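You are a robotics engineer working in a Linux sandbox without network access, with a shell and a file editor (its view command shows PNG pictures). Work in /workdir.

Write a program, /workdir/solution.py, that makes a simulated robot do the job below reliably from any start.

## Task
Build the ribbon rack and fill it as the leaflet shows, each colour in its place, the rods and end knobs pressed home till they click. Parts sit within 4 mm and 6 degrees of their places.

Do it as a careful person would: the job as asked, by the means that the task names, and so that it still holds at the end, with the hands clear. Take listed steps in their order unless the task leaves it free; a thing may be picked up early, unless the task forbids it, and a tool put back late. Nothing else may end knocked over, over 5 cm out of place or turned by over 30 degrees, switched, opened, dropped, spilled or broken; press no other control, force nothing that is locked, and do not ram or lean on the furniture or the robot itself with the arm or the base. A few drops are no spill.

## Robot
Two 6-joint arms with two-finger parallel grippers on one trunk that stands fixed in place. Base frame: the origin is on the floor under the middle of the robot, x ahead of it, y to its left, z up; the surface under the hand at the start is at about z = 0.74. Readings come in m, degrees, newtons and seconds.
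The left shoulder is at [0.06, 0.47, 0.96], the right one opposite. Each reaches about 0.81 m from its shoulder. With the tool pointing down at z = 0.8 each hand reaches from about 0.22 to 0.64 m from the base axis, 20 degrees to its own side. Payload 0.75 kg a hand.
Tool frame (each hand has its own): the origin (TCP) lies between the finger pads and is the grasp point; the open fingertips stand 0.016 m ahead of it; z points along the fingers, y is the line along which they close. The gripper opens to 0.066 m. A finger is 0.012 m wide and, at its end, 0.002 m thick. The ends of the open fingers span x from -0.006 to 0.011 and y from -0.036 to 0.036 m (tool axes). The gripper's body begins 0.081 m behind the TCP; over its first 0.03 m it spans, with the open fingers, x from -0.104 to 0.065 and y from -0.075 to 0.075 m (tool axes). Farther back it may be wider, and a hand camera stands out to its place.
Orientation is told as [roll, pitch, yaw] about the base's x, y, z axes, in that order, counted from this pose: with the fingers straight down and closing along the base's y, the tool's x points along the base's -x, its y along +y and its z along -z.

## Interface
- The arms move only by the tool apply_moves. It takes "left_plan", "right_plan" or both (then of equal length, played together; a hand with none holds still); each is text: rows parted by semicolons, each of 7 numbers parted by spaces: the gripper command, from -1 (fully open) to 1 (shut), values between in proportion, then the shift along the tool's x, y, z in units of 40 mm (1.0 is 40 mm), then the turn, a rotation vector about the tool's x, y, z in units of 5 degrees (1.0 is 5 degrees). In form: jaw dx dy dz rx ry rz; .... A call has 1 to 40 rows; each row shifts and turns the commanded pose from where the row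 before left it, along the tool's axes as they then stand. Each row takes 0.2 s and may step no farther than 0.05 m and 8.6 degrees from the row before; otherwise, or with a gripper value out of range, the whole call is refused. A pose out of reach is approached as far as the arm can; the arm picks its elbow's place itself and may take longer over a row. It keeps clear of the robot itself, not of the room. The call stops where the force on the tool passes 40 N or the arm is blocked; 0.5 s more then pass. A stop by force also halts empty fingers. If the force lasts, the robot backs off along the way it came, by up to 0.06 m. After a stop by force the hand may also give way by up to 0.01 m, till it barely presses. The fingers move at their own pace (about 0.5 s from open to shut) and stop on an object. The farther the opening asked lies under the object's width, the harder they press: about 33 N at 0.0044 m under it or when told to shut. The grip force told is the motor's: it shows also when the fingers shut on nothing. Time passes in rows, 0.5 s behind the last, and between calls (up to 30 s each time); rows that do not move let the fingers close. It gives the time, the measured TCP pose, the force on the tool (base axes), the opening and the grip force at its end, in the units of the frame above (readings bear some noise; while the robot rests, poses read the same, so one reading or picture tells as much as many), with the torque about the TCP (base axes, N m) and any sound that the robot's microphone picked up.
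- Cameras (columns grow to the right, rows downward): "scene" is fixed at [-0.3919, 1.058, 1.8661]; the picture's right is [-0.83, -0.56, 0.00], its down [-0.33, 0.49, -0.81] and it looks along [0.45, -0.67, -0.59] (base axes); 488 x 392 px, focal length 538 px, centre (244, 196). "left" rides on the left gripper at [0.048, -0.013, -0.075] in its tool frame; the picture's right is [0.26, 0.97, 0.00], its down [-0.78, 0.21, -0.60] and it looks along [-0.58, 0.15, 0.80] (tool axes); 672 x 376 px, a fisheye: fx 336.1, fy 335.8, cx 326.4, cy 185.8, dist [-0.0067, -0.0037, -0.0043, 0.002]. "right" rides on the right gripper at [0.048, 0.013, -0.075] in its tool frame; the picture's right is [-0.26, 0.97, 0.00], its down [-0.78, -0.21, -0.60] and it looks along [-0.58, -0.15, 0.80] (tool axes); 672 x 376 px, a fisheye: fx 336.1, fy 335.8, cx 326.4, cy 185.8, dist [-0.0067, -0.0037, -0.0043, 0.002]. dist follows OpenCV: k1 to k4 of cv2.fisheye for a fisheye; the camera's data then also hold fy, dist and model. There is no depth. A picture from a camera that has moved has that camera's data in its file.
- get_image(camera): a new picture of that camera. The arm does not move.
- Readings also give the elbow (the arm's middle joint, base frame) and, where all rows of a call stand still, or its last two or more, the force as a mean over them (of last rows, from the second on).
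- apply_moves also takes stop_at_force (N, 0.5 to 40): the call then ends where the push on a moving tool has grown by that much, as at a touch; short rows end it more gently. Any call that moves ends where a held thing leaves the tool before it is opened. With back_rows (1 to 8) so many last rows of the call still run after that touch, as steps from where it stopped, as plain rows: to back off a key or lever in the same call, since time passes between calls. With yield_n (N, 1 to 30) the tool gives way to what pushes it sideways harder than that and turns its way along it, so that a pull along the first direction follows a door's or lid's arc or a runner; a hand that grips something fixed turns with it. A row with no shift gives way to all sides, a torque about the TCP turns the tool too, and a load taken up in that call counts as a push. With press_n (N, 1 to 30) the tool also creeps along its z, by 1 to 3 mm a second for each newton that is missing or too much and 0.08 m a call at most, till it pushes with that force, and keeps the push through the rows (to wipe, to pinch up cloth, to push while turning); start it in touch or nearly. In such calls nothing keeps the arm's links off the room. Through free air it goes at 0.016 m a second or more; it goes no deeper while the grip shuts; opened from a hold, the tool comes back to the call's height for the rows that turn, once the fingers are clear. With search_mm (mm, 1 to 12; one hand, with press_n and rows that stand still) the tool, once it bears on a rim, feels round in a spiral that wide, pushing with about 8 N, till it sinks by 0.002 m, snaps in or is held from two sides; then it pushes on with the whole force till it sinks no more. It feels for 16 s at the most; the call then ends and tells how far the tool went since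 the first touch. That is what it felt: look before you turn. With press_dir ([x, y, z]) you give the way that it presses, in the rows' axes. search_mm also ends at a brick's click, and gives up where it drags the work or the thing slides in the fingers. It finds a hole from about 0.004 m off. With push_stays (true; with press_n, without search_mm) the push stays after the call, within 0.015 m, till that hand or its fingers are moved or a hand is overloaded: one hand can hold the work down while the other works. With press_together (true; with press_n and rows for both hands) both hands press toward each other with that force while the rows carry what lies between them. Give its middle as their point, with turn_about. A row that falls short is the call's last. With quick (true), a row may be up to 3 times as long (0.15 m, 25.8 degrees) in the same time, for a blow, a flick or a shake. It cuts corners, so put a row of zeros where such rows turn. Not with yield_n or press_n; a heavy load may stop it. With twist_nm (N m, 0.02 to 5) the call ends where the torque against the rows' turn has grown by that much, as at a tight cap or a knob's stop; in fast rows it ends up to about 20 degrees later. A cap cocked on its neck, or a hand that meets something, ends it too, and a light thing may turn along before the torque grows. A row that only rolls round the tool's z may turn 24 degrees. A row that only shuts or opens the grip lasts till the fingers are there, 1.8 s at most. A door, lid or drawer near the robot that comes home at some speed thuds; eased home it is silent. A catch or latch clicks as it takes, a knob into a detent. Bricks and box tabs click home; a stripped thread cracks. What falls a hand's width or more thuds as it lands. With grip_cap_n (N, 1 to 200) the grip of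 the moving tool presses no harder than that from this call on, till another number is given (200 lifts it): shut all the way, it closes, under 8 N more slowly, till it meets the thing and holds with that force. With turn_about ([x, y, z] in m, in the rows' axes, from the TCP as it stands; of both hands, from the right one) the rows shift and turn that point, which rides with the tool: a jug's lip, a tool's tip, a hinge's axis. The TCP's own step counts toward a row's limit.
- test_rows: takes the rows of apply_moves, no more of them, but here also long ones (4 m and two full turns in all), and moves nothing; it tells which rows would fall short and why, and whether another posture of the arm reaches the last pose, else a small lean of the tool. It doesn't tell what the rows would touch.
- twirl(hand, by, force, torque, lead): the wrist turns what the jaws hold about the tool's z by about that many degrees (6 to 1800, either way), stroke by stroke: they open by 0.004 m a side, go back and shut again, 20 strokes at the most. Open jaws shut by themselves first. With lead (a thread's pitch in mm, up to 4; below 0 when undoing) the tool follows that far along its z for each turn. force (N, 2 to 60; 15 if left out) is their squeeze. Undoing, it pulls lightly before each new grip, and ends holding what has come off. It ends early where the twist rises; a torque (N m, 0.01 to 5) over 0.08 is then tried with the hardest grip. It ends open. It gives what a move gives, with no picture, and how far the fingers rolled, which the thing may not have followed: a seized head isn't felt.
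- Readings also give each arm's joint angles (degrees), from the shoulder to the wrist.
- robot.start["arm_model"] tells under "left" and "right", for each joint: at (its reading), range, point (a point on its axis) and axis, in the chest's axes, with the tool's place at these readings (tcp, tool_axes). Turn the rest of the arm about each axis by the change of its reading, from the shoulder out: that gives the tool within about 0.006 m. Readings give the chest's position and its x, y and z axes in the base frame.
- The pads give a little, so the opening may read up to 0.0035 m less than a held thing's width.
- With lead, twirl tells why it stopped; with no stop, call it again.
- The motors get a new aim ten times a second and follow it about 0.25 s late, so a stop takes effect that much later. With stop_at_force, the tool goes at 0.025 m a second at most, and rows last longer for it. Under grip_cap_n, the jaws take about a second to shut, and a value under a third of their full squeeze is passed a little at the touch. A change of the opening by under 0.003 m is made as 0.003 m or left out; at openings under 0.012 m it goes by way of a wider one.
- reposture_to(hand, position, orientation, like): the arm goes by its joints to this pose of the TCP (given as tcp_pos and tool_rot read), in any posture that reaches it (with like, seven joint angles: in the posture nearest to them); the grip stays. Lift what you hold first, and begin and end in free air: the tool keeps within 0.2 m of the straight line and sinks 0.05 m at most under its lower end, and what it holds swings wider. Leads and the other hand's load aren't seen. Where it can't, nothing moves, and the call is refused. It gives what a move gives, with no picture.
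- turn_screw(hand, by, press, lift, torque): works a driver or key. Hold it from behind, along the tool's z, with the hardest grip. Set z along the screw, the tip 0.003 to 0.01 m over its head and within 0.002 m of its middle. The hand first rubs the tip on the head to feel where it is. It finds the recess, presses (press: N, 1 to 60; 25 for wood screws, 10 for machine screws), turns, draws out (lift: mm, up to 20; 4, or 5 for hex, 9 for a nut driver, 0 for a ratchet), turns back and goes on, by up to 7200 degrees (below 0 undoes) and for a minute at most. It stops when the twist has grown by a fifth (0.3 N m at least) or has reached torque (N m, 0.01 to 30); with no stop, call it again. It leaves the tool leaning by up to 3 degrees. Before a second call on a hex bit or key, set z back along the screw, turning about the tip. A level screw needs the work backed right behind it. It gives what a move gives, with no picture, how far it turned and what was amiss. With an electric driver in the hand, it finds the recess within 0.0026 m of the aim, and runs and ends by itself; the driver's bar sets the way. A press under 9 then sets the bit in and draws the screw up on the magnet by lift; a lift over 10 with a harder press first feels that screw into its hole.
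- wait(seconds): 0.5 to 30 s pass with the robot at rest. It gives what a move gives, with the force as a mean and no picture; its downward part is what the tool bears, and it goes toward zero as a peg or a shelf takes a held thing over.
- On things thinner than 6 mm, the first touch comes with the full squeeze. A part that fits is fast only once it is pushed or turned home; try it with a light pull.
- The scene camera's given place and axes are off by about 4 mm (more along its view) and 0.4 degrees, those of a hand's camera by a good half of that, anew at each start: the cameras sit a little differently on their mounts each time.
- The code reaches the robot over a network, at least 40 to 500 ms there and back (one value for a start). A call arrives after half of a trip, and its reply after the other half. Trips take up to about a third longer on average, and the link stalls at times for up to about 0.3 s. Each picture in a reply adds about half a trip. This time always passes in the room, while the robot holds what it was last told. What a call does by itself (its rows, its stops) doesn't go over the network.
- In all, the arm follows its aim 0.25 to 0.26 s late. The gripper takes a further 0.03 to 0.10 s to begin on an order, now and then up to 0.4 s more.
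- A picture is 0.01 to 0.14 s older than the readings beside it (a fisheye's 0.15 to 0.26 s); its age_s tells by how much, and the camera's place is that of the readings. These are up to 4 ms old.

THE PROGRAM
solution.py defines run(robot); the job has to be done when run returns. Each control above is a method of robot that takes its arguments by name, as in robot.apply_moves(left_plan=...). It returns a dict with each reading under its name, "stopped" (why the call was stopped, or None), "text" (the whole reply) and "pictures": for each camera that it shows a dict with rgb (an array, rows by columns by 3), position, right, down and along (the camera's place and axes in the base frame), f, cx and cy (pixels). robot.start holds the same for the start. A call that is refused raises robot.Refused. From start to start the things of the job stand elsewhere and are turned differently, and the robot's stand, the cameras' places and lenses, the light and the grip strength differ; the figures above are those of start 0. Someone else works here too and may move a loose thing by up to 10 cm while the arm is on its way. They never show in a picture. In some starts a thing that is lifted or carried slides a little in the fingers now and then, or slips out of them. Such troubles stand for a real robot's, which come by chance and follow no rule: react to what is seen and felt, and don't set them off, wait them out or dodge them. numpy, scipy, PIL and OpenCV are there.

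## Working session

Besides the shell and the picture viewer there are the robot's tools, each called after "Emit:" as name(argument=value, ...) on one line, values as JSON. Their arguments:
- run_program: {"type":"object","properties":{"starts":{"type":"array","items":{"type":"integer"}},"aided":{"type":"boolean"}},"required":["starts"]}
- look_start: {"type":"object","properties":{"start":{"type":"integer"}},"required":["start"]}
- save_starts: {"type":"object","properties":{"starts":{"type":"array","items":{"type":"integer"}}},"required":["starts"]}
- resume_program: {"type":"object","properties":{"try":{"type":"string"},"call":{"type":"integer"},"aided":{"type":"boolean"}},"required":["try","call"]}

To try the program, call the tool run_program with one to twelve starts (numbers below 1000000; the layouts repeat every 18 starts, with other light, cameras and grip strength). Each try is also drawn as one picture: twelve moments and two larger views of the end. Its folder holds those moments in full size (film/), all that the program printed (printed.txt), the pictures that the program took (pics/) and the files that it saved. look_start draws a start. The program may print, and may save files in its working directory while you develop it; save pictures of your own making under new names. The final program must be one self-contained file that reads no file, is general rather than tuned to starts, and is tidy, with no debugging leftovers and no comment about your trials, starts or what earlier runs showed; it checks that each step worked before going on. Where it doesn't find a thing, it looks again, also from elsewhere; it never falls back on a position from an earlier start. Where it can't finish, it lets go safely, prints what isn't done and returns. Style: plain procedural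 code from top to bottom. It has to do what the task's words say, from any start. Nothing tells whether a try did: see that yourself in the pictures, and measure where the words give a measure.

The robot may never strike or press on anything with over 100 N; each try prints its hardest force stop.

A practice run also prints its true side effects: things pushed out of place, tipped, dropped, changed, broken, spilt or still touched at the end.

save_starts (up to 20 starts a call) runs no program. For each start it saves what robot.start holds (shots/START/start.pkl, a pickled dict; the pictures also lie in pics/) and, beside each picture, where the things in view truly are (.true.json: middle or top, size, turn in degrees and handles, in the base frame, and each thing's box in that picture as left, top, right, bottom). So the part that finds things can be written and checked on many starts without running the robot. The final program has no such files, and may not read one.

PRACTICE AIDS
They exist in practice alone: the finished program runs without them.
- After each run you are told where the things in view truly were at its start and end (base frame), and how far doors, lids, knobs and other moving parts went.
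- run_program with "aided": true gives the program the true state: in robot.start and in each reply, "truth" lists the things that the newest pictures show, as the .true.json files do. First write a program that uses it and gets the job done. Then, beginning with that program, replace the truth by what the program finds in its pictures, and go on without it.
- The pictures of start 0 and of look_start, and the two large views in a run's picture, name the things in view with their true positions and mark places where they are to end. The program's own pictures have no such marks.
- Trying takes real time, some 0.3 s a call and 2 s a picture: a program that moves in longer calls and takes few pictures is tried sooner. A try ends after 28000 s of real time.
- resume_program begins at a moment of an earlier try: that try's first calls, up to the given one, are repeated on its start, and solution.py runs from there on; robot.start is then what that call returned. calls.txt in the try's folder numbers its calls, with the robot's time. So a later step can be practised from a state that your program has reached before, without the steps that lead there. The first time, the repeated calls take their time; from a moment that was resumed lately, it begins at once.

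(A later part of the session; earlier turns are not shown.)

```bash
cd /workdir/w; cat p3_filter.py
```

```text
# ---------------------------------------------------------------- the filter
# Each thing has a pose on its parent (None: the room) and six places in the covariance, for a small twist
# in its own frame. A hand's parent pose is what its readings and its arm's errors give.

ARM_SPREAD = np.r_[np.full(6, 2 * DEG), np.full(4, 0.7 * DEG), np.full(3, 10 * MM), np.full(3, 4 * MM),
                   np.full(3, 0.7 * DEG)]       # joint offsets, sag of four joints, arm's place, tool's place
WOBBLE = np.r_[np.full(3, 0.7 * MM), np.full(3, 0.2 * DEG)]     # what these errors leave unexplained
READ_MOUNT = {"left": from_twist(np.array([0.0477, -0.0126, -0.0738, -0.5434, -0.419, 1.2644])),
              "right": from_twist(np.array([0.0477, 0.0128, -0.0753, -0.448, -0.583, 1.7593]))}
MOUNT = {hand: pose(READ_MOUNT[hand][:3, :3], [0.048, 0.013 * SIDE[hand], -0.0757]) for hand in HANDS}

things = {}
arms = {}
world = {}


def spread(mm, degrees, axes=None):
    """A covariance from spreads along and about some axes."""
    A = adjoint(pose(axes))
    return A @ np.diag(np.r_[np.ones(3) * mm * MM, np.ones(3) * degrees * DEG] ** 2) @ A.T


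def reserve(count):
    size = len(world["cov"])
    world["cov"] = np.pad(world["cov"], (0, count))
    return slice(size, size + count)


def put(name, parent, T, cov, form=None):
    """Sets a thing's pose anew, forgetting what was known of it."""
    if name not in things:
        things[name] = {"at": reserve(6), "shape": form}
    thing = things[name]
    thing.update(parent=parent, pose=T, lost=False)
    world["cov"][thing["at"], :] = world["cov"][:, thing["at"]] = 0
    world["cov"][thing["at"], thing["at"]] = cov


def loosen(name, cov):
    world["cov"][things[name]["at"], things[name]["at"]] += cov


def true_tool(hand, read):
    """Where the tool is at a reading, and how that depends on the arm's errors (a twist in the room)."""
    errors = arms[hand]["errors"]
    q = joints_for(hand, read)
    ideal, points, axes = links(hand, q)
    weight = np.einsum("ij,ij->i", np.cross(ideal[:3, 3] - ideal[:3, 2] * 0.1 - points, Z), axes)
    sag = np.zeros((6, 4))
    sag[1:5] = np.diag(weight[1:5] / [0.5, 0.3, 0.1, 0.1])
    bent, points, axes = links(hand, q + (errors[:6] + sag @ errors[6:10]) / DEG)
    T = moved(bent @ inverse(ideal) @ read, errors[10:13]) @ from_twist(errors[13:])
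    joints = np.column_stack([np.cross(points + errors[10:13], axes), axes]).T
    return T, np.hstack([joints, joints @ sag, np.eye(6, 3), adjoint(T)])


def where(name):
    if name is None:
        return np.eye(4)
    return (arms[name]["tool"] if name in HANDS else where(things[name]["parent"])) @ things[name]["pose"]


def on(parent, name):
    """A thing's pose in another thing's frame."""
    return inverse(where(parent)) @ where(name)


def riding(name, carrier):
    return name is not None and (name == carrier or riding(things[name]["parent"], carrier))


def root(name):
    """The thing, on the table or in a hand, on which a thing rides."""
    parent = things[name]["parent"]
    return name if parent is None or parent in HANDS else root(parent)


def lost(name):
    return things[root(name)]["lost"]


def family(carrier):
    """A thing and all that rides on it."""
    return [name for name in things if riding(name, carrier)]


def dependence(name):
    """How a thing's pose, as a twist in the room, depends on the filter's state."""
    A = np.zeros((6, len(world["cov"])))
    while name is not None:
        A[:, things[name]["at"]] = adjoint(where(name))
        if name in HANDS:
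            A[:, arms[name]["at"]] = arms[name]["slopes"]
        name = things[name]["parent"]
    return A


def relation(name, against):
    """How a thing's pose relative to another thing, as a twist in its own frame, depends on the state."""
    return adjoint(inverse(where(name))) @ (dependence(name) - dependence(against))


def doubt(name, against):
    A = relation(name, against)
    return A @ world["cov"] @ A.T


def hand_over(name, parent):
    """Lets a thing ride on another parent from now on."""
    thing, A, cov = things[name], relation(name, parent), world["cov"]
    rows = A @ cov
    rows[:, thing["at"]] = rows @ A.T
    cov[thing["at"], :], cov[:, thing["at"]] = rows, rows.T
    thing.update(pose=on(parent, name), parent=parent)


def measure(name, against, T, cov):
    """Corrects the filter by a thing's pose on another thing, known to within cov."""
    A = relation(name, against)
    gain = world["cov"] @ A.T @ np.linalg.inv(A @ world["cov"] @ A.T + cov)
    correct(snapshot(), gain @ to_twist(inverse(on(against, name)) @ T))
    world["cov"] = world["cov"] - gain @ (A @ world["cov"])


def snapshot():
    return {n: t["pose"] for n, t in things.items()}, {h: a["errors"] for h, a in arms.items()}


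def correct(start, change):
    """Sets the state to a snapshot plus a change."""
    for name, T in start[0].items():
        step = change[things[name]["at"]]
        things[name]["pose"] = T @ from_twist(step) if step.any() else T
    for hand, arm in arms.items():
        arm["errors"] = start[1][hand] + change[arm["at"]]
        arm["tool"], arm["slopes"] = true_tool(hand, arm["read"])


def note_pose(hand, read):
    """Takes a new reading of a tool's pose; the unexplained error is renewed as the arm moves."""
    arm, thing = arms[hand], things[hand]
    distance, angle = apart(arm["read"], read)
    keep = np.exp(-(distance + angle * 0.003) / 0.06 - 0.01)
    thing["pose"] = from_twist(to_twist(thing["pose"]) * keep)
    world["cov"][thing["at"], :] *= keep
    world["cov"][:, thing["at"]] *= keep
    loosen(hand, np.diag(WOBBLE ** 2) * (1 - keep ** 2))
    arm["read"] = read
    arm["tool"], arm["slopes"] = true_tool(hand, read)


def read_pose(reply, hand):
    roll, pitch, yaw = reply[hand + "_tool_rot"]
    return pose(turn(Z, yaw) @ turn(Y, pitch) @ turn(X, roll) @ DOWN, reply[hand + "_tcp_pos"])


def note_gap(hand, gap):
    arms[hand]["gap"] = gap
    for side in (-1, 1):
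        things[f"{hand} finger {side}"]["pose"] = pose(None, Y * side * gap / 2)


def start_filter(reply):
    for table in (things, arms, world):
        table.clear()
    world.update(cov=np.zeros((0, 0)), white={})
    for hand in HANDS:
        read = read_pose(reply, hand)
        arm = arms[hand] = {"at": reserve(len(ARM_SPREAD)), "errors": np.zeros(len(ARM_SPREAD)), "read": read}
        arm["tool"], arm["slopes"] = true_tool(hand, read)
        cov = np.diag(ARM_SPREAD ** 2)
        tip = np.hstack([np.eye(3), -skew(read[:3, 3])]) @ arm["slopes"]      # the tool's place is off by a few mm only
        gain = cov @ tip.T @ np.linalg.inv(tip @ cov @ tip.T + np.eye(3) * (6 * MM) ** 2)
        world["cov"][arm["at"], arm["at"]] = cov - gain @ tip @ cov
        put(hand, None, np.eye(4), np.diag(WOBBLE ** 2), hand_shape())
        put(hand + " eye", hand, MOUNT[hand], spread(2.2, 0.25))
        for side in (-1, 1):
            put(f"{hand} finger {side}", hand, np.eye(4), spread(0, 0), finger_shape(side, True))
        note_gap(hand, reply[hand + "_finger_gap"])


# ---------------------------------------------------------------- pictures

# log(red / green), log(blue / green) against the table's grey: mean, spread along and across the way from
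# grey to that mean; then the least and the most brightness against the table's.
COLOURS = {
    "beech": (0.26, -0.44, 0.11, 0.05, 0.3, 3.0), "walnut": (0.36, -0.32, 0.12, 0.055, 0.08, 1.1),
    "felt": (-0.42, -0.28, 0.14, 0.07, 0.15, 1.5), "plywood": (0.27, -0.33, 0.1, 0.05, 0.2, 1.1),
    "finger": (0.03, -0.06, 0.08, 0.08, 0.0, 0.75), "black": (0.02, -0.04, 0.07, 0.07, 0.0, 0.75),
    "red": (1.0, -0.02, 0.3, 0.12, 0.1, 2.0), "orange": (0.55, -0.85, 0.25, 0.12, 0.2, 2.5),
    "yellow": (0.16, -1.1, 0.35, 0.1, 0.2, 2.5), "green": (-0.65, -0.62, 0.25, 0.12, 0.1, 2.0),
    "blue": (-0.5, 0.5, 0.22, 0.12, 0.1, 2.0), "purple": (0.42, 0.72, 0.25, 0.12, 0.1, 2.0),
    "pink": (0.58, 0.24, 0.2, 0.1, 0.25, 2.5), "teal": (-0.85, -0.06, 0.3, 0.09, 0.1, 2.0)}
NO_MARKS = np.zeros((0, 4))


def project(lens, points):
    """Pixels of points in the camera's frame."""
    radius = np.hypot(points[..., 0], points[..., 1]) + 1e-12
    angle = np.arctan2(radius, points[..., 2])
    scale = angle * np.polyval(np.r_[lens["dist"][::-1], 1], np.minimum(angle, 1.4) ** 2) / radius
    return points[..., :2] * scale[..., None] * [lens["f"], lens["fy"]] + [lens["cx"], lens["cy"]]


def pixel_step(lens, points, directions):
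    """Pixels that points move for each metre along directions."""
    return (project(lens, points + directions * 1e-5) - project(lens, points)) / 1e-5


def in_frame(view, pixels, border=3):
    size = np.array(view["image"].shape[1::-1])
    inside = ((pixels > border) & (pixels < size - 1 - border)).all(-1)
    return inside & (np.linalg.norm(pixels - [view["lens"]["cx"], view["lens"]["cy"]], axis=-1) < 345)


def sample(image, pixels):
    flat = pixels.reshape(-1, 2).astype(np.float32)
    rows = np.pad(flat, ((0, -len(flat) % 256 + 256), (0, 0))).reshape(-1, 256, 2)
    values = cv2.remap(image, rows, None, cv2.INTER_LINEAR, borderMode=cv2.BORDER_REPLICATE)
    return values.reshape(-1, *image.shape[2:])[:len(flat)].reshape(pixels.shape[:-1] + image.shape[2:])


def tint(rgb):
    """Two logarithmic colour ratios and the logarithm of the brightness."""
    logs = np.log(rgb + 8.0)
    return np.stack([logs[..., 0] - logs[..., 1], logs[..., 2] - logs[..., 1], np.log(rgb.mean(-1) + 2.0)], -1)


def likeness(tints, colour):
    """From 0 to 1: how well tints (against the table's) go with a colour."""
    if colour == "ribbon":
        return np.max([likeness(tints, one) for one in set(SPOOL_COLOURS) - {"black"}], axis=0)
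    red, blue, along, across, dark, bright = COLOURS[colour]
    way = unit([red, blue])
    a, b = tints[..., 0] - red, tints[..., 1] - blue
    off = ((a * way[0] + b * way[1]) / along) ** 2 + ((b * way[0] - a * way[1]) / across) ** 2
    light = np.maximum(0, np.maximum(np.log(dark + 1e-3) - tints[..., 2], tints[..., 2] - np.log(bright)))
    return 1 / (1 + ((off + (light / 0.1) ** 2) / 6) ** 2)


def crosses(solid, eye, rays, lengths):
    """Which rays from the eye pass through a solid before they end."""
    skin = 0.3 * MM
    if "planes" in solid:
        planes, offsets, near, far = solid["planes"], solid["offsets"] - skin, 0, lengths
    else:
        axis, start = solid["axis"], eye - solid["start"]
        planes = np.array([-axis, axis])
        offsets = planes @ solid["start"] + [-skin, solid["length"] - skin]
        flat, start = rays - np.outer(rays @ axis, axis), start - axis * (start @ axis)
        a, b = (flat ** 2).sum(1) + 1e-12, flat @ start
        root = np.sqrt(np.maximum(b * b - a * (start @ start - (solid["radius"] - skin) ** 2), 0))
        near, far = np.maximum((-b - root) / a, 0), np.minimum((-b + root) / a, lengths)
    slopes = rays @ planes.T + 1e-12
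    meets = (offsets - planes @ eye) / slopes
    return np.maximum(near, np.where(slopes < 0, meets, -9).max(1)) < np.minimum(far, np.where(slopes > 0, meets, 9).min(1))


def hidden(hand, points, names):
    """Which points, in the frame of a hand's camera, lie behind one of these things."""
    lengths = np.linalg.norm(points, axis=1)
    rays = points / lengths[:, None]
    covered = np.zeros(len(points), bool)
    camera = inverse(where(hand + " eye"))
    for name in names if len(points) else ():
        T = camera @ where(name)
        eye = inverse(T)[:3, 3]
        for solid in things[name]["shape"]["solids"]:
            centre = apply(T, solid["centre"])
            ahead = rays @ centre
            near = np.flatnonzero((centre @ centre - np.maximum(ahead, 0) ** 2 < solid["reach"] ** 2)
                                  & (lengths > ahead - solid["reach"]) & ~covered)
            if len(near):
                covered[near] = crosses(solid, eye, rays[near] @ T[:3, :3], lengths[near])
    return covered


def facing_edges(form, eye):
    """The edge points of a shape that face an eye: place, direction, way out, kind (OUTLINE if against the
    background) and the spacing that they stand for."""
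    rows = [form["edges"]]
    for solid in form["solids"]:
        if solid.get("sides"):
            axis, to_eye = solid["axis"], eye - solid["start"]
            to_eye = to_eye - axis * (to_eye @ axis)
            cosine = min(solid["radius"] / np.linalg.norm(to_eye), 1)
            for side in (-1, 1):
                out = unit(to_eye) * cosine + side * np.cross(axis, unit(to_eye)) * np.sqrt(1 - cosine ** 2)
                a = (solid["start"] + out * solid["radius"]) / MM
                rows.append(straight_edge(a, a + axis * solid["length"] / MM, out + 0.3 * unit(to_eye),
                                          out - 0.3 * unit(to_eye), OUTLINE))
    rows = np.vstack(rows)
    sight = eye - rows[:, :3]
    sight /= np.linalg.norm(sight, axis=1)[:, None]
    a, b, kind = (sight * rows[:, 6:9]).sum(1), (sight * rows[:, 9:12]).sum(1), rows[:, 12]
    if form["colour"] == "finger":
        return rows[:, :3], rows[:, 3:6], rows[:, 6:9], np.full(len(rows), OUTLINE), rows[:, 13]
    outline = (a * b < 0) & (kind != HOLLOW)
    keep = outline | ((kind == CREASE) & (np.minimum(a, b) > 0.12)) | ((kind == HOLLOW) & (a > 0.25))
    corner = (rows[:, 6:9] + rows[:, 9:12]) / (1 + (rows[:, 6:9] * rows[:, 9:12]).sum(1))[:, None]
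    out = np.where(outline[:, None], rows[:, 6:9] * abs(b)[:, None] + rows[:, 9:12] * abs(a)[:, None], corner)
    out /= np.linalg.norm(out, axis=1)[:, None]
    points = rows[:, :3] + (out - corner) * form["rounding"] * (kind != HOLLOW)[:, None]
    out = np.where((kind == HOLLOW)[:, None], rows[:, 9:12], out)
    return points[keep], rows[keep, 3:6], out[keep], np.where(outline, OUTLINE, kind)[keep], rows[keep, 13]


def visible_edges(view, names):
    """The edge points of these things that the picture should show, some 4 pixels apart."""
    hand, lens = view["hand"], view["lens"]
    camera = inverse(where(hand + " eye"))
    found = []
    for number, name in enumerate(names):
        T = camera @ where(name)
        local, along, out, kind, spacing = facing_edges(things[name]["shape"], inverse(T)[:3, 3])
        points, out = apply(T, local), out @ T[:3, :3].T
        pixels, runs = project(lens, points), pixel_step(lens, points, along @ T[:3, :3].T)
        speed = np.linalg.norm(runs, axis=1) + 1e-9
        normals = runs[:, ::-1] * [-1, 1] / speed[:, None]
        normals *= np.sign((pixel_step(lens, points, out) * normals).sum(1))[:, None]
        keep = in_frame(view, pixels) & (points[:, 2] > 0) & (spacing * speed > 3)
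        keep &= name.startswith(hand) | (sample(view["fingers"], pixels) < 0.5)
        corners = points + out * 0.42 * things[name]["shape"]["rounding"]
        beyond = (corners + out * 0.008 * np.linalg.norm(points, axis=1)[:, None]) * 3
        found.append(np.column_stack([local, corners, beyond, pixels, normals, kind, np.full(len(kind), number)])[keep])
    found = np.vstack(found)
    solid = [name for name, thing in things.items() if thing["shape"] and not lost(name) and name != hand]
    fingers = [name for name in solid if name.startswith(hand)]
    colours = np.array([things[name]["shape"]["colour"] for name in names])[found[:, 14].astype(int)]
    for colour in ("walnut", "beech"):
        rows = np.flatnonzero((colours == colour) & (found[:, 13] == OUTLINE))
        alike = [name for name in solid if things[name]["shape"]["colour"] == colour]
        found[rows[hidden(hand, found[rows, 6:9], alike)], 13] = FAINT
    covered = hidden(hand, found[:, 3:6], set(solid) - set(fingers))
    found = found[~covered & ~(hidden(hand, found[:, 3:6], fingers) & (colours != "finger"))]
    return {"local": found[:, :3], "pixels": found[:, 9:11], "normals": found[:, 11:13], "kind": found[:, 13],
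            "thing": found[:, 14].astype(int)}


def paint(view, names, grow):
    """A mask of where these things lie in the picture, grown by some pixels."""
    mask = np.zeros(view["image"].shape[:2], np.uint8)
    camera = inverse(where(view["hand"] + " eye"))
    for name in names:
        for solid in things[name]["shape"]["solids"]:
            corners = apply(camera @ where(name), solid["corners"])
            corners = corners[corners[:, 2] > 0.002]
            if len(corners) > 2:
                rim = corners[cv2.convexHull((corners[:, :2] / corners[:, 2:]).astype(np.float32), returnPoints=False)[:, 0]]
                steps = np.linspace(0, 1, 6, endpoint=False)[:, None]
                rim = (rim[:, None] * (1 - steps) + np.roll(rim, -1, 0)[:, None] * steps).reshape(-1, 3)
                cv2.fillPoly(mask, [project(view["lens"], rim).round().astype(np.int32)], 1)
    return cv2.dilate(mask, cv2.getStructuringElement(cv2.MORPH_ELLIPSE, (2 * grow + 1,) * 2)).astype(np.float32)


def edge_candidates(view, edges, names, widths):
    """Across each edge point, the three likeliest edges of the picture: offsets and scores."""
    reach = np.ceil(widths.max()) + 3
    steps = np.arange(-reach, reach + 0.1, 0.5)
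    normals = edges["normals"][:, None]
    line = edges["pixels"][:, None] + steps[:, None] * normals
    rgb = sum(sample(view["image"], line + side * normals[..., ::-1] * [-1, 1]) for side in (-1, 0, 1)) / 3
    slope = np.linalg.norm(rgb[:, 2:] - rgb[:, :-2], axis=2)[:, 2:-2]
    before, peak, after = slope[:, :-2], slope[:, 1:-1], slope[:, 2:]
    inner, outer = rgb[:, :-8], rgb[:, 8:]
    offsets = steps[4:-4] + np.clip(0.25 * (before - after) / np.minimum(before - 2 * peak + after, -1e-6), -0.25, 0.25)
    contrast = np.linalg.norm(inner - outer, axis=2) / (inner.mean(2) + outer.mean(2) + 50)
    score = np.clip(contrast / 0.12, 0, 1) * np.clip(peak / 5, 0, 1) * (0.8 + 0.2 * peak / (peak.max(1, keepdims=True) + 1e-6))
    tints = [tint(side) - view["white"] for side in (inner, outer)]
    for number, name in enumerate(names):
        rows = edges["thing"] == number
        inside, outside = (likeness(t[rows], things[name]["shape"]["colour"]) for t in tints)
        kind, darker = edges["kind"][rows, None], (tints[1] - tints[0])[rows, :, 2] < -0.03
        score[rows] *= np.select([(kind == OUTLINE) | (kind == FAINT), kind == CREASE],
                                 [(0.1 + 0.9 * inside) * (1 - 0.4 * outside), 0.7 * np.minimum(inside, outside)],
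                                 (0.2 + 0.8 * inside) * darker)
    score *= (peak > before) & (peak >= after) & (abs(offsets) < widths[:, None])
    best = np.argsort(-score, axis=1)[:, :3]
    return np.take_along_axis(offsets, best, 1), np.take_along_axis(score, best, 1)


def edge_slopes(view, edges, relative):
    """How far the edge points have moved across their edges, and how that depends on their things' twists."""
    T = np.array(relative)[edges["thing"]]
    points = np.einsum("nij,nj->ni", T[:, :3, :3], edges["local"]) + T[:, :3, 3]
    pixels = project(view["lens"], points)
    pull = np.column_stack([((project(view["lens"], points + T[:, :3, k] * 1e-5) - pixels) * edges["normals"]).sum(1)
                            for k in range(3)]) / 1e-5
    return ((pixels - edges["pixels"]) * edges["normals"]).sum(1), np.hstack([pull, np.cross(edges["local"], pull)])


def settle(view, names):
    """Fits these things' edges to the picture and corrects the filter's poses. Gives the covariance that
    follows and each thing's marks: for each edge point its pixel, its kind and whether it was found."""
    eye, count = view["hand"] + " eye", len(names)
    start, cov = snapshot(), world["cov"]
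    model_error = block_diag(*[spread(0.08, 0.1) if "finger" in name else spread(0.15, 0.1) for name in names])
    extra, change, after = np.zeros(6 * count), np.zeros(len(cov)), None
    for stage in range(4):
        A = np.vstack([relation(name, eye) for name in names])
        before = A @ cov @ A.T + model_error
        edges = visible_edges(view, names)
        thing = edges["thing"]
        if len(thing) == 0:
            return cov, {name: NO_MARKS for name in names}
        slopes = edge_slopes(view, edges, [on(eye, name) for name in names])[1]
        own = before.reshape(count, 6, count, 6)[np.arange(count), :, np.arange(count)]
        doubts = np.sqrt(np.einsum("ni,nij,nj->n", slopes, own[thing], slopes))
        widths = np.clip((3 * doubts + 2).clip(0, 18) / 2 ** stage, 3, None)
        offsets, scores = edge_candidates(view, edges, names, widths)
        for sharpen in (0.6, 0.4, 0.28):
            relative = [on(eye, name) @ from_twist(extra[6 * k:6 * k + 6]) for k, name in enumerate(names)]
            gone, slopes = edge_slopes(view, edges, relative)
            misses = offsets - gone[:, None]
            weights = scores / (1 + (misses / (widths * sharpen)[:, None]) ** 2) ** 2
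            best = weights.argmax(1)[:, None]
            miss, weight, score = (np.take_along_axis(v, best, 1)[:, 0] for v in (misses, weights, scores))
            weighted = slopes * (weight / (widths * 0.3) ** 2)[:, None]
            H = block_diag(*[weighted[thing == k].T @ slopes[thing == k] for k in range(count)])
            pull = np.concatenate([weighted[thing == k].T @ miss[thing == k] for k in range(count)])
            mixing = np.linalg.inv(np.eye(6 * count) + H @ before)
            force = mixing @ (pull + H @ (A @ change + extra))
            change, extra = cov @ (A.T @ force), model_error @ force
            correct(start, change)
        if widths.max() <= 3:
            break
    after = cov - cov @ A.T @ (mixing @ H) @ A @ cov
    good = (abs(miss) < 1.2) & (score > 0.15)
    return (after + after.T) / 2, {name: np.column_stack([edges["pixels"], edges["kind"], good])[thing == k]
                                   for k, name in enumerate(names)}


def support(marks, kinds=(OUTLINE, HOLLOW, FAINT)):
    """How many edge points of these kinds should show, and which share of them was found."""
    marks = marks[np.isin(marks[:, 2], kinds)]
    count = np.where((marks[:, 2] == FAINT) & (marks[:, 3] == 0), 0.35, 1).sum()
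    return count, marks[:, 3].sum() / max(1, count)


def pixel_doubts(view, names):
    """For each thing of which the picture should show enough: by how many pixels its edges may be off."""
    eye, edges = view["hand"] + " eye", visible_edges(view, names)
    slopes = edge_slopes(view, edges, [on(eye, name) for name in names])[1]
    own = [slopes[edges["thing"] == k] for k in range(len(names))]
    return {name: np.sqrt(((rows @ doubt(name, eye)) * rows).sum(1).mean())
            for name, rows in zip(names, own) if len(rows) >= 6}


def fit(view, sought=()):
    """Corrects the filter by a picture, beginning with the sought things and those whose places in it are best
    known. Things whose edges aren't where they should be are left out."""
    hand, view["marks"] = view["hand"], {}
    unseen = (OTHER[hand], hand) if arms[hand]["gap"] < 8 * MM else OTHER[hand]
    left = [name for name, thing in things.items() if thing["shape"] and len(thing["shape"]["edges"])
            and not lost(name) and not name.startswith(unseen)]
    for first in (True, False):
        doubts = pixel_doubts(view, left) if left else {}
        least = min([value for name, value in doubts.items() if things[name]["parent"] != hand], default=0)
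        limit = np.clip(2 * least, 5, 12) if first and not sought else 5
        names = [name for name, value in doubts.items() if value < limit or any(riding(name, one) for one in sought)]
        left = [name for name in doubts if name not in names]
        start = snapshot()
        while names:
            cov, marks = settle(view, names)
            view["marks"].update(marks)
            poor = [name for name in names if support(marks[name])[1] < (0.5 if doubts[name] < 3 else 0.65)]
            if not poor:
                world["cov"] = cov
                break
            correct(start, np.zeros(len(cov)))
            names = [name for name in names if name not in poor]


def plane_pixels(view, points):
    """Pixels of points of the room, and whether the picture shows them past the fingers."""
    local = apply(inverse(where(view["hand"] + " eye")), points)
    pixels = project(view["lens"], local)
    return pixels, in_frame(view, pixels) & (local[..., 2] > 0) & (sample(view["fingers"], pixels) < 0.5)


def make_view(hand, picture):
    """Takes in a hand's picture with the reading that comes with it."""
    axes = np.column_stack([picture["right"], picture["down"], picture["along"]])
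    u, _, v = np.linalg.svd(axes)
    note_pose(hand, pose(u @ v, picture["position"]) @ inverse(READ_MOUNT[hand]))
    view = {"hand": hand, "marks": {}, "lens": {key: picture[key] for key in ("f", "fy", "cx", "cy", "dist")},
            "image": cv2.GaussianBlur(picture["rgb"].astype(np.float32), (0, 0), 0.6)}
    fingers = [f"{hand} finger {side}" for side in (-1, 1)]
    view["fingers"] = paint(view, fingers, 5 if hand in world["white"] else 16)
    xs, ys = np.meshgrid(np.arange(0.3, 0.66, 0.008), np.arange(-0.6, 0.55, 0.008))
    pixels, shown = plane_pixels(view, np.column_stack([xs.ravel(), ys.ravel(), np.full(xs.size, TABLE)]))
    tints = tint(sample(view["image"], pixels[shown]))
    tints = tints[(tints[:, 2] > np.log(55)) & (tints[:, 2] < np.log(215))]
    white = world["white"].get(hand, np.array([0, 0.03, np.log(130)]))
    for window in (0.06, 0.04) if hand in world["white"] else (0.22, 0.12, 0.06):
        grey = tints[np.linalg.norm(tints[:, :2] - white[:2], axis=1) < window]
        if len(grey) > 150:
            white = np.median(grey, axis=0)
    world["white"].setdefault(hand, white)
    view["white"] = white.astype(np.float32)
    return view
```

```bash
cd /workdir/w; cat p4_find.py
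```

```text
# ---------------------------------------------------------------- finding things

def footprints(group, T, eye, height, size, cell):
    """For each colour of some shapes that lie at T: where the eye sees it, cast on a level plane."""
    labels = np.zeros((size, size), np.uint8)
    colours = sorted({form["colour"] for form, _ in group})
    for form, place in group:
        for solid in form["solids"]:
            rays = apply(T @ place, solid["corners"]) - eye
            cast = eye[:2] + rays[:, :2] * (height - eye[2]) / np.minimum(rays[:, 2:], -0.02)
            corners = cv2.convexHull(((cast - T[:2, 3]) / cell + size // 2).astype(np.float32))
            cv2.fillConvexPoly(labels, (corners * 16).astype(np.int32), colours.index(form["colour"]) + 1, shift=4)
    return {colour: (labels == k + 1).astype(np.float32) for k, colour in enumerate(colours)}


def scan(view, group, rest, centre, reach, yaws, cell, known=()):
    """Slides and turns a group of shapes over the picture, as it lies level in a resting pose. Gives the
    best pose for each turn with its score (1 at the most), the best first. known: things that cover their places."""
    eye = where(view["hand"] + " eye")[:3, 3]
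    radius = max(np.linalg.norm(apply(place, solid["corners"]), axis=1).max()
                 for form, place in group for solid in form["solids"])
    half = int((radius * 1.3 + 0.012) / cell)
    steps = np.arange(-int(reach / cell) - half, int(reach / cell) + half + 1) * cell
    grid = np.stack(np.broadcast_arrays(centre[0] + steps, centre[1] + steps[:, None], rest[2, 3]), -1)
    pixels, shown = plane_pixels(view, grid)
    shown &= sample(paint(view, known, 2), pixels) < 0.5
    tints = tint(sample(view["image"], pixels)) - view["white"]
    evidence = {colour: ((2 * likeness(tints, colour) - 1) * shown).astype(np.float32)
                for colour in {form["colour"] for form, _ in group}}
    band = np.ones((2 * int(np.clip(radius / 12 / cell, 2, 3)) + 1,) * 2)
    results = []
    for yaw in yaws:
        T = pose(turn(Z, yaw), [centre[0], centre[1], 0]) @ rest
        scores = 0
        for colour, inside in footprints(group, T, eye, rest[2, 3], 2 * half + 1, cell).items():
            rim, around = inside - cv2.erode(inside, band), cv2.dilate(inside, band) - inside
            template = sum(share * mask / (mask.sum() + 1) for share, mask in ((0.3, inside), (0.3, rim), (-0.4, around)))
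            scores = scores + cv2.matchTemplate(evidence[colour], template, cv2.TM_CCORR) / len(evidence)
        _, score, _, (column, row) = cv2.minMaxLoc(scores)
        results.append((score, moved(T, [steps[column + half], steps[row + half], 0])))
    return sorted(results, key=lambda result: -result[0])


def seen(view, name, share=0.6, count=12, kinds=(OUTLINE, HOLLOW, FAINT)):
    points, found = support(view["marks"].get(name, NO_MARKS), kinds)
    return points >= count and found >= share


def save_filter():
    return snapshot(), world["cov"].copy(), {n: (t["parent"], t["lost"]) for n, t in things.items()}


def restore_filter(saved):
    world["cov"] = saved[1].copy()
    for name, (parent, lost) in saved[2].items():
        things[name].update(parent=parent, lost=lost)
    correct(saved[0], np.zeros(len(saved[1])))


def find_eye(view):
    """Finds how a camera sits on its hand by the fingers' outlines. Gives the share of them that was found."""
    hand, fits = view["hand"], []
    eye, fingers = hand + " eye", [f"{hand} finger {side}" for side in (-1, 1)]
    for step in np.ndindex(3, 3, 3):
        put(eye, hand, moved(MOUNT[hand], (np.array(step) - 1) * 3 * MM), spread(1.5, 0.2))
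        share = support(np.vstack(list(settle(view, fingers)[1].values())))[1]
        fits.append((share - apart(MOUNT[hand], things[eye]["pose"])[0] * 4, things[eye]["pose"]))
    share, T = max(fits, key=lambda option: option[0])
    put(eye, hand, pose(MOUNT[hand][:3, :3], T[:3, 3]), spread(0.8, 0.25))
    fit(view, fingers)
    view["fingers"] = paint(view, fingers, 5)
    return share


def freedom(name):
    """The frame, given in a thing's own, in whose xy plane it may slide: that of the pads, or the level."""
    if things[name]["parent"] in HANDS:
        return inverse(things[name]["pose"]) @ pose(turn(X, 90), [0.0025, 0, 0.008])
    return pose(where(name)[:3, :3].T)


def unsettle(name, mm, degrees):
    """Allows for a thing having slid."""
    A, tilt = adjoint(freedom(name)), degrees / 4 * (things[name]["parent"] in HANDS)
    loosen(name, A @ spread([mm, mm, 0], [tilt, tilt, degrees]) @ A.T)


def agreement(marks, name):
    """For a thing and all that rides on it: edge points found less those missed, and the share found."""
    points, share = support(np.vstack([NO_MARKS] + [rows for other, rows in marks.items() if riding(other, name)]))
    return points * (2 * share - 1), share if points >= 12 else 1


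def second_guess(view, name, before, sought):
    """Tries whether a thing fits the picture better a little way off, starting from the filter as it was
    before the picture. Gives the filter from which the better fit starts."""
    first, first_marks = save_filter(), view["marks"]
    shown = [other for other in first_marks if riding(other, name)]
    mm, degrees = (6, 12) if things[name]["parent"] in HANDS else (12, 4 if name in HOLDERS else 12)
    steps = [(x, y, 0) for x in (0, -1, 1) for y in (0, -1, 1)] + [(0, 0, -1), (0, 0, 1)]
    best = -np.inf, None
    for x, y, z in steps:
        restore_filter(before)
        F = freedom(name)
        things[name]["pose"] = things[name]["pose"] @ F @ shift(x * mm, y * mm, 0) @ pose(turn(Z, z * degrees)) @ inverse(F)
        unsettle(name, mm * 0.6, degrees * 0.6)
        score, share = agreement(settle(view, shown)[1], name)
        if score > best[0]:
            best = score, things[name]["pose"]
        if share > 0.87 and score > 30:
            break
    restore_filter(before)
    things[name]["pose"] = best[1]
    unsettle(name, mm * 0.6, degrees * 0.6)
    guess = save_filter()
    fit(view, sought)
    if agreement(view["marks"], name)[0] > max(0, agreement(first_marks, name)[0]) * 1.1 + 8:
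        return guess
    restore_filter(first)
    view["marks"] = first_marks
    return before


def follow(view, names):
    """Corrects the filter by a picture, minding that these things may have slid."""
    sought = list(dict.fromkeys(root(name) for name in names if not lost(name)))
    before = save_filter()
    fit(view, sought)
    for name in sought:
        if agreement(view["marks"], name)[1] < 0.8:
            before = second_guess(view, name, before, sought)


HOLDERS = ("mat", "tray", "base")
SPOOL_HOMES = [(x, y, 34) for x in (-98, 0, 98) for y in (84, 28, -28, -84)]
RODS, KNOBS, SPOOLS = ([f"{kind} {k + 1}" for k in range(n)] for kind, n in (("rod", 3), ("knob", 3), ("spool", 12)))
LEAFLET = [("red", "orange", "yellow", "green", "blue"), ("purple", "pink", "purple", "pink"), ("teal", "black", "teal")]
SPOOL_COLOURS = [colour for row in LEAFLET for colour in row]


def add_parts():
    """Enters all things, as not yet found, with the parts in their holders."""
    for name, form in (("mat", mat_shape()), ("tray", tray_shape()), ("base", base_shape()), ("bar", bar_shape()),
                       ("stand", stand_shape())):
        put(name, None, np.eye(4), spread(0, 0), form)
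        things[name]["lost"] = True
    put("upright", "mat", shift(0.3, -0.4, 6 + TENON), spread([0.5, 0.3, 0.1], [0.3, 0.1, 0.2]), upright_shape())
    for name, home, end in zip(RODS, ROD_HOMES, ROD_ENDS):
        put(name, "mat", shift(*home), spread([0.3, 0.7, 0.2], [0.2, 0, 0.3]), rod_shape(end))
    for name, home in zip(KNOBS, KNOB_HOMES):
        put(name, "mat", shift(*home), spread([0.3, 0.7, 0.2], [0.3, 0, 0.5]), knob_shape())
    for name, home in zip(SPOOLS, SPOOL_HOMES):
        put(name, "tray", shift(*home), spread([0.3, 0.7, 0.2], [0.3, 0, 0.3]), spool_shape("ribbon"))


def read_colours(view):
    """Adds what the picture shows of each spool's colour to its votes."""
    camera = where(view["hand"] + " eye")
    for name in SPOOLS:
        T = where(name)
        up = unit((inverse(T) @ camera)[:3, 3] * [1, 0, 1])
        rim = np.array([turn(Y, a) @ up * SPOOL_RADIUS * MM + Y * y * MM for a in range(-40, 41, 10) for y in (-3, 0, 3)])
        pixels, shown = plane_pixels(view, apply(T, rim))
        tints = tint(sample(view["image"], pixels[shown])) - view["white"]
        votes = np.array([likeness(tints, colour).sum() for colour in SPOOL_COLOURS])
        things[name]["votes"] = things[name].get("votes", 0) + votes
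    rows, columns = linear_sum_assignment([-np.sqrt(things[name]["votes"]) for name in SPOOLS])
    for row, column in zip(rows, columns):
        things[SPOOLS[row]]["shape"]["colour"] = SPOOL_COLOURS[column]
        things[SPOOLS[row]]["sure"] = things[SPOOLS[row]]["votes"][column] > max(8, 0.8 * things[SPOOLS[row]]["votes"].max())


def try_poses(view, name, candidates, cov):
    """Fits a thing to the picture from each of some poses in the room, and keeps the fit with the most
    edge points found. A thing that is about where it was known to be corrects the arm's errors too."""
    eye, saved, best = view["hand"] + " eye", save_filter(), None
    for T in candidates:
        off = to_twist(inverse(where(name)) @ T)
        if lost(name) or off @ np.linalg.solve(doubt(name, eye) + cov(T) + spread(3, 2), off) > 16:
            put(name, None, T, cov(T))
        else:
            measure(name, eye, inverse(where(eye)) @ T, cov(T) + spread(3, 2))
        fit(view, [name])
        score = agreement(view["marks"], name)[0]
        if best is None or score > best[0]:
            best = score, view["marks"], save_filter()
        restore_filter(saved)
    restore_filter(best[2])
    view["marks"] = best[1]
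    return saved


def level(mm, degrees, up=0.1, tilt=0.05):
    """The covariance of a thing that lies on something level, as a function of its pose."""
    return lambda T: spread([mm, mm, up], [tilt, tilt, degrees], T[:3, :3].T)


def find_holder(view, name, centre, yaws):
    """Looks for the mat, the tray or the base, with the parts that are on it."""
    parts = sorted(family(name)[1:], key=lambda part: on(name, part)[2, 3])
    group = [(things[one]["shape"], on(name, one)) for one in [name] + parts]
    rest = pose(None, [0, 0, TABLE + BASE_SIZE[2] * MM * (name == "base")])
    T = scan(view, group, rest, centre, 0.2, yaws, 5 * MM)[0][1]
    T = scan(view, group, rest, T[:2, 3], 0.05, heading(T) + np.arange(-6, 7, 2), 3 * MM)[0][1]
    bare = name == "base" and not parts
    saved = try_poses(view, name, [T @ pose(turn(Z, yaw)) for yaw in ((0, 90, 180, 270) if bare else (0,))], level(8, 3))
    shown = [part for part in parts if support(view["marks"].get(part, NO_MARKS))[0] >= 8]
    if (seen(view, name, 0.7, 50) and 2 * sum(seen(view, part, 0.6, 8) for part in shown) >= len(shown)
            and (not bare or seen(view, name, 0.6, 30, [HOLLOW]))):
        return True
    restore_filter(saved)
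    return False


def rests(name):
    """The ways a part can lie on something level: its pose over that, and through how many degrees it may be turned."""
    if name == "bar":
        return [(shift(0, 0, BAR_FOOT), 180), (shift(0, 0, 6.6) @ pose(turn(Y, 90)), 360)]
    if name == "upright":
        return [(shift(0, 0, TENON), 360)] + [(shift(0, 0, UPRIGHT_HALF) @ pose(turn(X, a)), 360) for a in (90, -90)]
    if name in RODS:
        return [(shift(0, 0, 10.4) @ pose(turn(X, 3.5)), 360)]
    radius, half = (SPOOL_RADIUS, SPOOL_WIDTH / 2) if name in SPOOLS else (KNOB_RADIUS, KNOB_HALF)
    flat = [(shift(0, 0, half) @ pose(turn(X, a)), 1) for a in ((90,) if name in SPOOLS else (90, -90))]
    return flat + [(shift(0, 0, radius), 180 if name in SPOOLS else 360)]


def ground(points):
    """The height of the table, or of the holder that lies on it, under the highest placed of some points."""
    height = TABLE
    for name in HOLDERS:
        plate = things[name]["shape"]["solids"][0]["corners"]
        local = apply(inverse(where(name)), points)
        if not lost(name) and ((local > plate.min(0)) & (local < plate.max(0)))[:, :2].all(1).any():
            height = max(height, apply(where(name), plate)[:, 2].max())
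    return height


def find_loose(view, name, centre):
    """Looks for a part that lies about by itself."""
    things[name].update(parent=None, pose=where(name), lost=True)
    form, eye = things[name]["shape"], where(view["hand"] + " eye")[:3, 3]
    alike = [other for other, thing in things.items() if thing["shape"] and thing["shape"]["colour"] == form["colour"]
             and not lost(other) and other not in HOLDERS]
    candidates = []
    for rest, turns in rests(name):
        found = scan(view, [(form, np.eye(4))], moved(rest, Z * (TABLE + 4 * MM)), centre, 0.18, range(0, turns, 10),
                     2 * MM, alike)
        kept = []
        for score, T in found:
            if len(kept) < 3 and score > 0.1 and all(apart(T, other)[0] > 0.012 or apart(T, other)[1] > 25 for other in kept):
                kept.append(T)
        for T in kept:
            rise = ground(T[None, :3, 3]) - TABLE - 4 * MM
            candidates.append(moved(T, (eye - T[:3, 3]) * rise / (eye[2] - T[2, 3])))
    if not candidates:
        return False
    saved = try_poses(view, name, candidates, level(4, 6, 3, 6))
    if seen(view, name, 0.7, 14):
        return True
    restore_filter(saved)
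    return False
```

```bash
cd /workdir; cat runs/022_start17/printed.txt | head -20; grep -nE "drag" runs/022_start17/log.txt | head -3; sed -n '/surveyed/,$p' runs/022_start17/log.txt | cut -c1-190 | head -60
```

```text
base: the base has not followed the hand
base [ 322. -129.  768.    0.    0.  -12.] bar [276. 118. 781.  -8.   0. 177.]
calls 47 real 81
36:   drag [ 1.5 77.5  3.7] short [-4.2  2.   0.  -0.   0.   2.6] base [ 372. -189.  768.   -0.   -0.  -67.] T [0.02, 0.04, -0.86]
39:   drag [-9.8 77.4 12.9] short [-3.1 -0.   0.  -0.   0.   4.8] base [ 354. -167.  768.    0.   -0.  -50.] T [-0.15, 0.04, -0.34]
42:   drag [-32.7  79.6  17.4] short [-2.7  1.1  0.  -0.   0.   7.6] base [ 334. -148.  768.   -0.   -0.  -33.] T [-0.15, 0.06, -0.02]
== surveyed call 17
found {'base': array([ 392., -204.,  768.,    0.,   -0.,  -85.]), 'bar': array([280., 114., 779.,  -7.,   2., 177.]), 'mat': array([395., 232., 740.,   0.,   0.,  -2.]), 'tray': array([ 406.
  #18 l t34 n10 at [ 297.  359. 1029.] err [-2.7 -1.  -1.2 -0.1 -0.2 -0.2] F [4.3, -1.8, 2.6] gap 65.9 g 0.1
  #19 r t36 n7 at [ 469. -210.  840.] err [-1.7  0.4 -0.4  0.2  0.1 -0.1] F [-5.2, -3.5, 0.8] gap 65.9 g 0.1
  #20 r see tray:54/1.00 base:243/1.00 s5:15/0.87 s9:50/0.96 s10:14/1.00
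  #21 r t38 n3 at [ 470. -211.  793.] err [-0.9 -0.6 -1.  -0.5  0.1 -0.2] F [1.5, 1.6, 1.9] gap 65.9 g 0.1
  #22 r see tray:32/1.00 base:271/0.97 s9:18/0.83
  #23 r t41 n4 at [ 470. -210.  772.] err [-0.2 -0.4  0.1 -0.1 -0.2 -0.1] F [1.4, 1.4, 2.7] gap 65.9 g 0.0
  #24 r t44 n9 at [ 445. -163.  771.] err [-3.2  1.5 -0.4  0.5  0.2 -1.7] F [-3.4, -5.6, 6.0] gap 65.9 g 0.1
  #25 r see base:198/1.00
   drag [ 1.5 77.5  3.7] short [-4.2  2.   0.  -0.   0.   2.6] base [ 372. -189.  768.   -0.   -0.  -67.] T [0.02, 0.04, -0.86]
  #26 r t47 n9 at [ 407. -111.  780.] err [-0.9  0.2  8.2  0.1  0.1 -0.9] F [0.8, -5.4, 2.5] gap 65.3 g 0.1
  #27 r see mat:15/0.93 base:251/0.96 rod1:37/0.95
   drag [-9.8 77.4 12.9] short [-3.1 -0.   0.  -0.   0.   4.8] base [ 354. -167.  768.    0.   -0.  -50.] T [-0.15, 0.04, -0.34]
  #28 r t51 n10 at [349. -63. 784.] err [-6.7  7.8 12.2  1.  -0.4  1.2] F [2.4, 3.5, 0.2] gap 65.9 g 0.0
  #29 r see mat:15/0.87 base:280/0.96 up:11/0.82 rod1:45/0.91 rod2:44/0.95 rod3:34/0.94 knob1:13/1.00 knob2:30/1.00 knob3:38/1.00
   drag [-32.7  79.6  17.4] short [-2.7  1.1  0.  -0.   0.   7.6] base [ 334. -148.  768.   -0.   -0.  -33.] T [-0.15, 0.06, -0.02]
  #30 r t55 n10 at [298. -40. 784.] err [-0.5  7.2 12.4  1.7 -0.7  1.3] F [6.5, 5.9, 3.6] gap 65.6 g 0.0
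  #31 r see mat:49/0.98 base:274/0.04 bar:64/0.83 up:18/1.00 rod3:23/0.91 knob1:14/1.00 knob2:33/0.94 knob3:42/0.93
  #32 r t58 n5 at [298. -39. 815.] err [-1.2 -0.4 -0.2 -0.3  0.  -0.1] F [-0.6, -1.0, -4.3] gap 65.9 g 0.1
  #33 r t61 n8 at [ 222. -251. 1014.] err [-1.1  0.2  2.1  0.4 -0.3  0. ] F [2.1, 4.1, 1.2] gap 65.9 g 0.2
  #34 r see mat:22/0.68 tray:47/0.98 base:158/0.10 up:48/0.98 rod1:25/0.92 rod2:25/0.84 rod3:25/0.88 knob1:10/1.00 knob2:12/1.00 knob3:14/1.00 s5:32/0.97 s6:32/0.97 s7:13/0.85 s9:21/1.00 s10
  #34 r see try base 4 [ 336. -148.  768.   -0.   -0.  -32.] mat:22/0.73 tray:47/0.98 base:170/0.98 up:48/0.98 rod1:25/0.92 rod2:25/0.84 rod3:25/0.84 knob1:10/1.00 knob2:12/1.00 knob3:14/1.0
  #35 r t66 n5 at [ 212. -193.  970.] err [-0.1 -1.1 -0.8 -0.2  0.3  0.1] F [-1.4, -3.9, -0.5] gap 65.9 g 0.1
  #36 r see mat:14/0.71 tray:65/0.98 base:168/0.83 rod1:8/0.75 s1:39/0.97 s2:33/0.91 s3:30/0.83 s4:7/0.86 s5:29/0.93 s6:31/0.90 s7:26/0.96 s8:24/0.83 s10:5/1.00 s11:15/0.87 s12:20/0.95
  #37 r t70 n7 at [389. -91. 840.] err [ 0.1 -0.7 -0.4 -0.   0.1 -0. ] F [-3.4, -4.2, 0.3] gap 65.9 g 0.1
  #38 r see mat:65/0.97 base:246/1.00 up:19/0.89 rod1:48/0.94 rod2:46/1.00 rod3:13/1.00
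  #39 r t73 n4 at [389. -92. 793.] err [ 0.7 -1.9 -1.1 -0.2  0.2 -0.3] F [1.5, 1.9, 2.1] gap 65.9 g 0.1
  #40 r see mat:31/0.87 base:273/1.00 up:11/0.82 rod1:50/0.96 rod2:38/0.95 rod3:9/1.00
  #41 r t76 n4 at [389. -92. 772.] err [ 0.9 -1.  -0.1 -0.1  0.   0.1] F [0.8, 0.5, 2.5] gap 65.9 g 0.1
  #42 r t78 n8 at [356. -62. 772.] err [ 0.2  1.4 -0.2  0.2  0.7 -2.3] F [1.1, -3.9, 2.8] gap 65.9 g 0.1
  #43 r see base:199/1.00 up:7/1.00 rod1:24/0.96 rod2:28/0.86 rod3:30/0.93 knob1:15/1.00 knob2:28/1.00 knob3:38/0.97
   drag [ 2.8 77.5  4. ] short [-6.6 -2.1 -0.  -0.   0.   3.2] base [ 328. -134.  768.    0.   -0.  -18.] T [-0.02, 0.23, -0.67]
  #44 r t80 n4 at [333. -53. 772.] err [-0.5  2.2  0.2  0.3  0.3 -1.9] F [7.3, 2.8, 1.7] gap 65.8 g 0.0
  #45 r see mat:10/1.00 base:211/0.99 bar:21/0.86 up:20/1.00 rod1:6/1.00 rod2:28/0.86 rod3:29/0.79 knob1:15/0.93 knob2:29/0.97 knob3:38/0.95
   drag [-5.7 77.4  4.5] short [-3.9 -2.8  0.  -0.   0.   1.8] base [ 322. -129.  768.    0.   -0.  -12.] T [-0.1, 0.44, -0.54]
  #46 r t84 n7 at [332. -53. 810.] err [ 0.1 -0.6 -5.1 -0.4  0.3  0.1] F [-1.5, -0.9, -2.1] gap 65.9 g 0.1
  #47 r see mat:25/1.00 base:276/0.97 bar:26/0.96 up:33/0.94 rod1:29/0.93 rod2:44/0.93 rod3:39/0.97 knob1:15/1.00 knob2:31/0.98 knob3:42/0.95
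== based call 47
base [ 322. -129.  768.    0.    0.  -12.] 22.20146791895948
== end call 47
```

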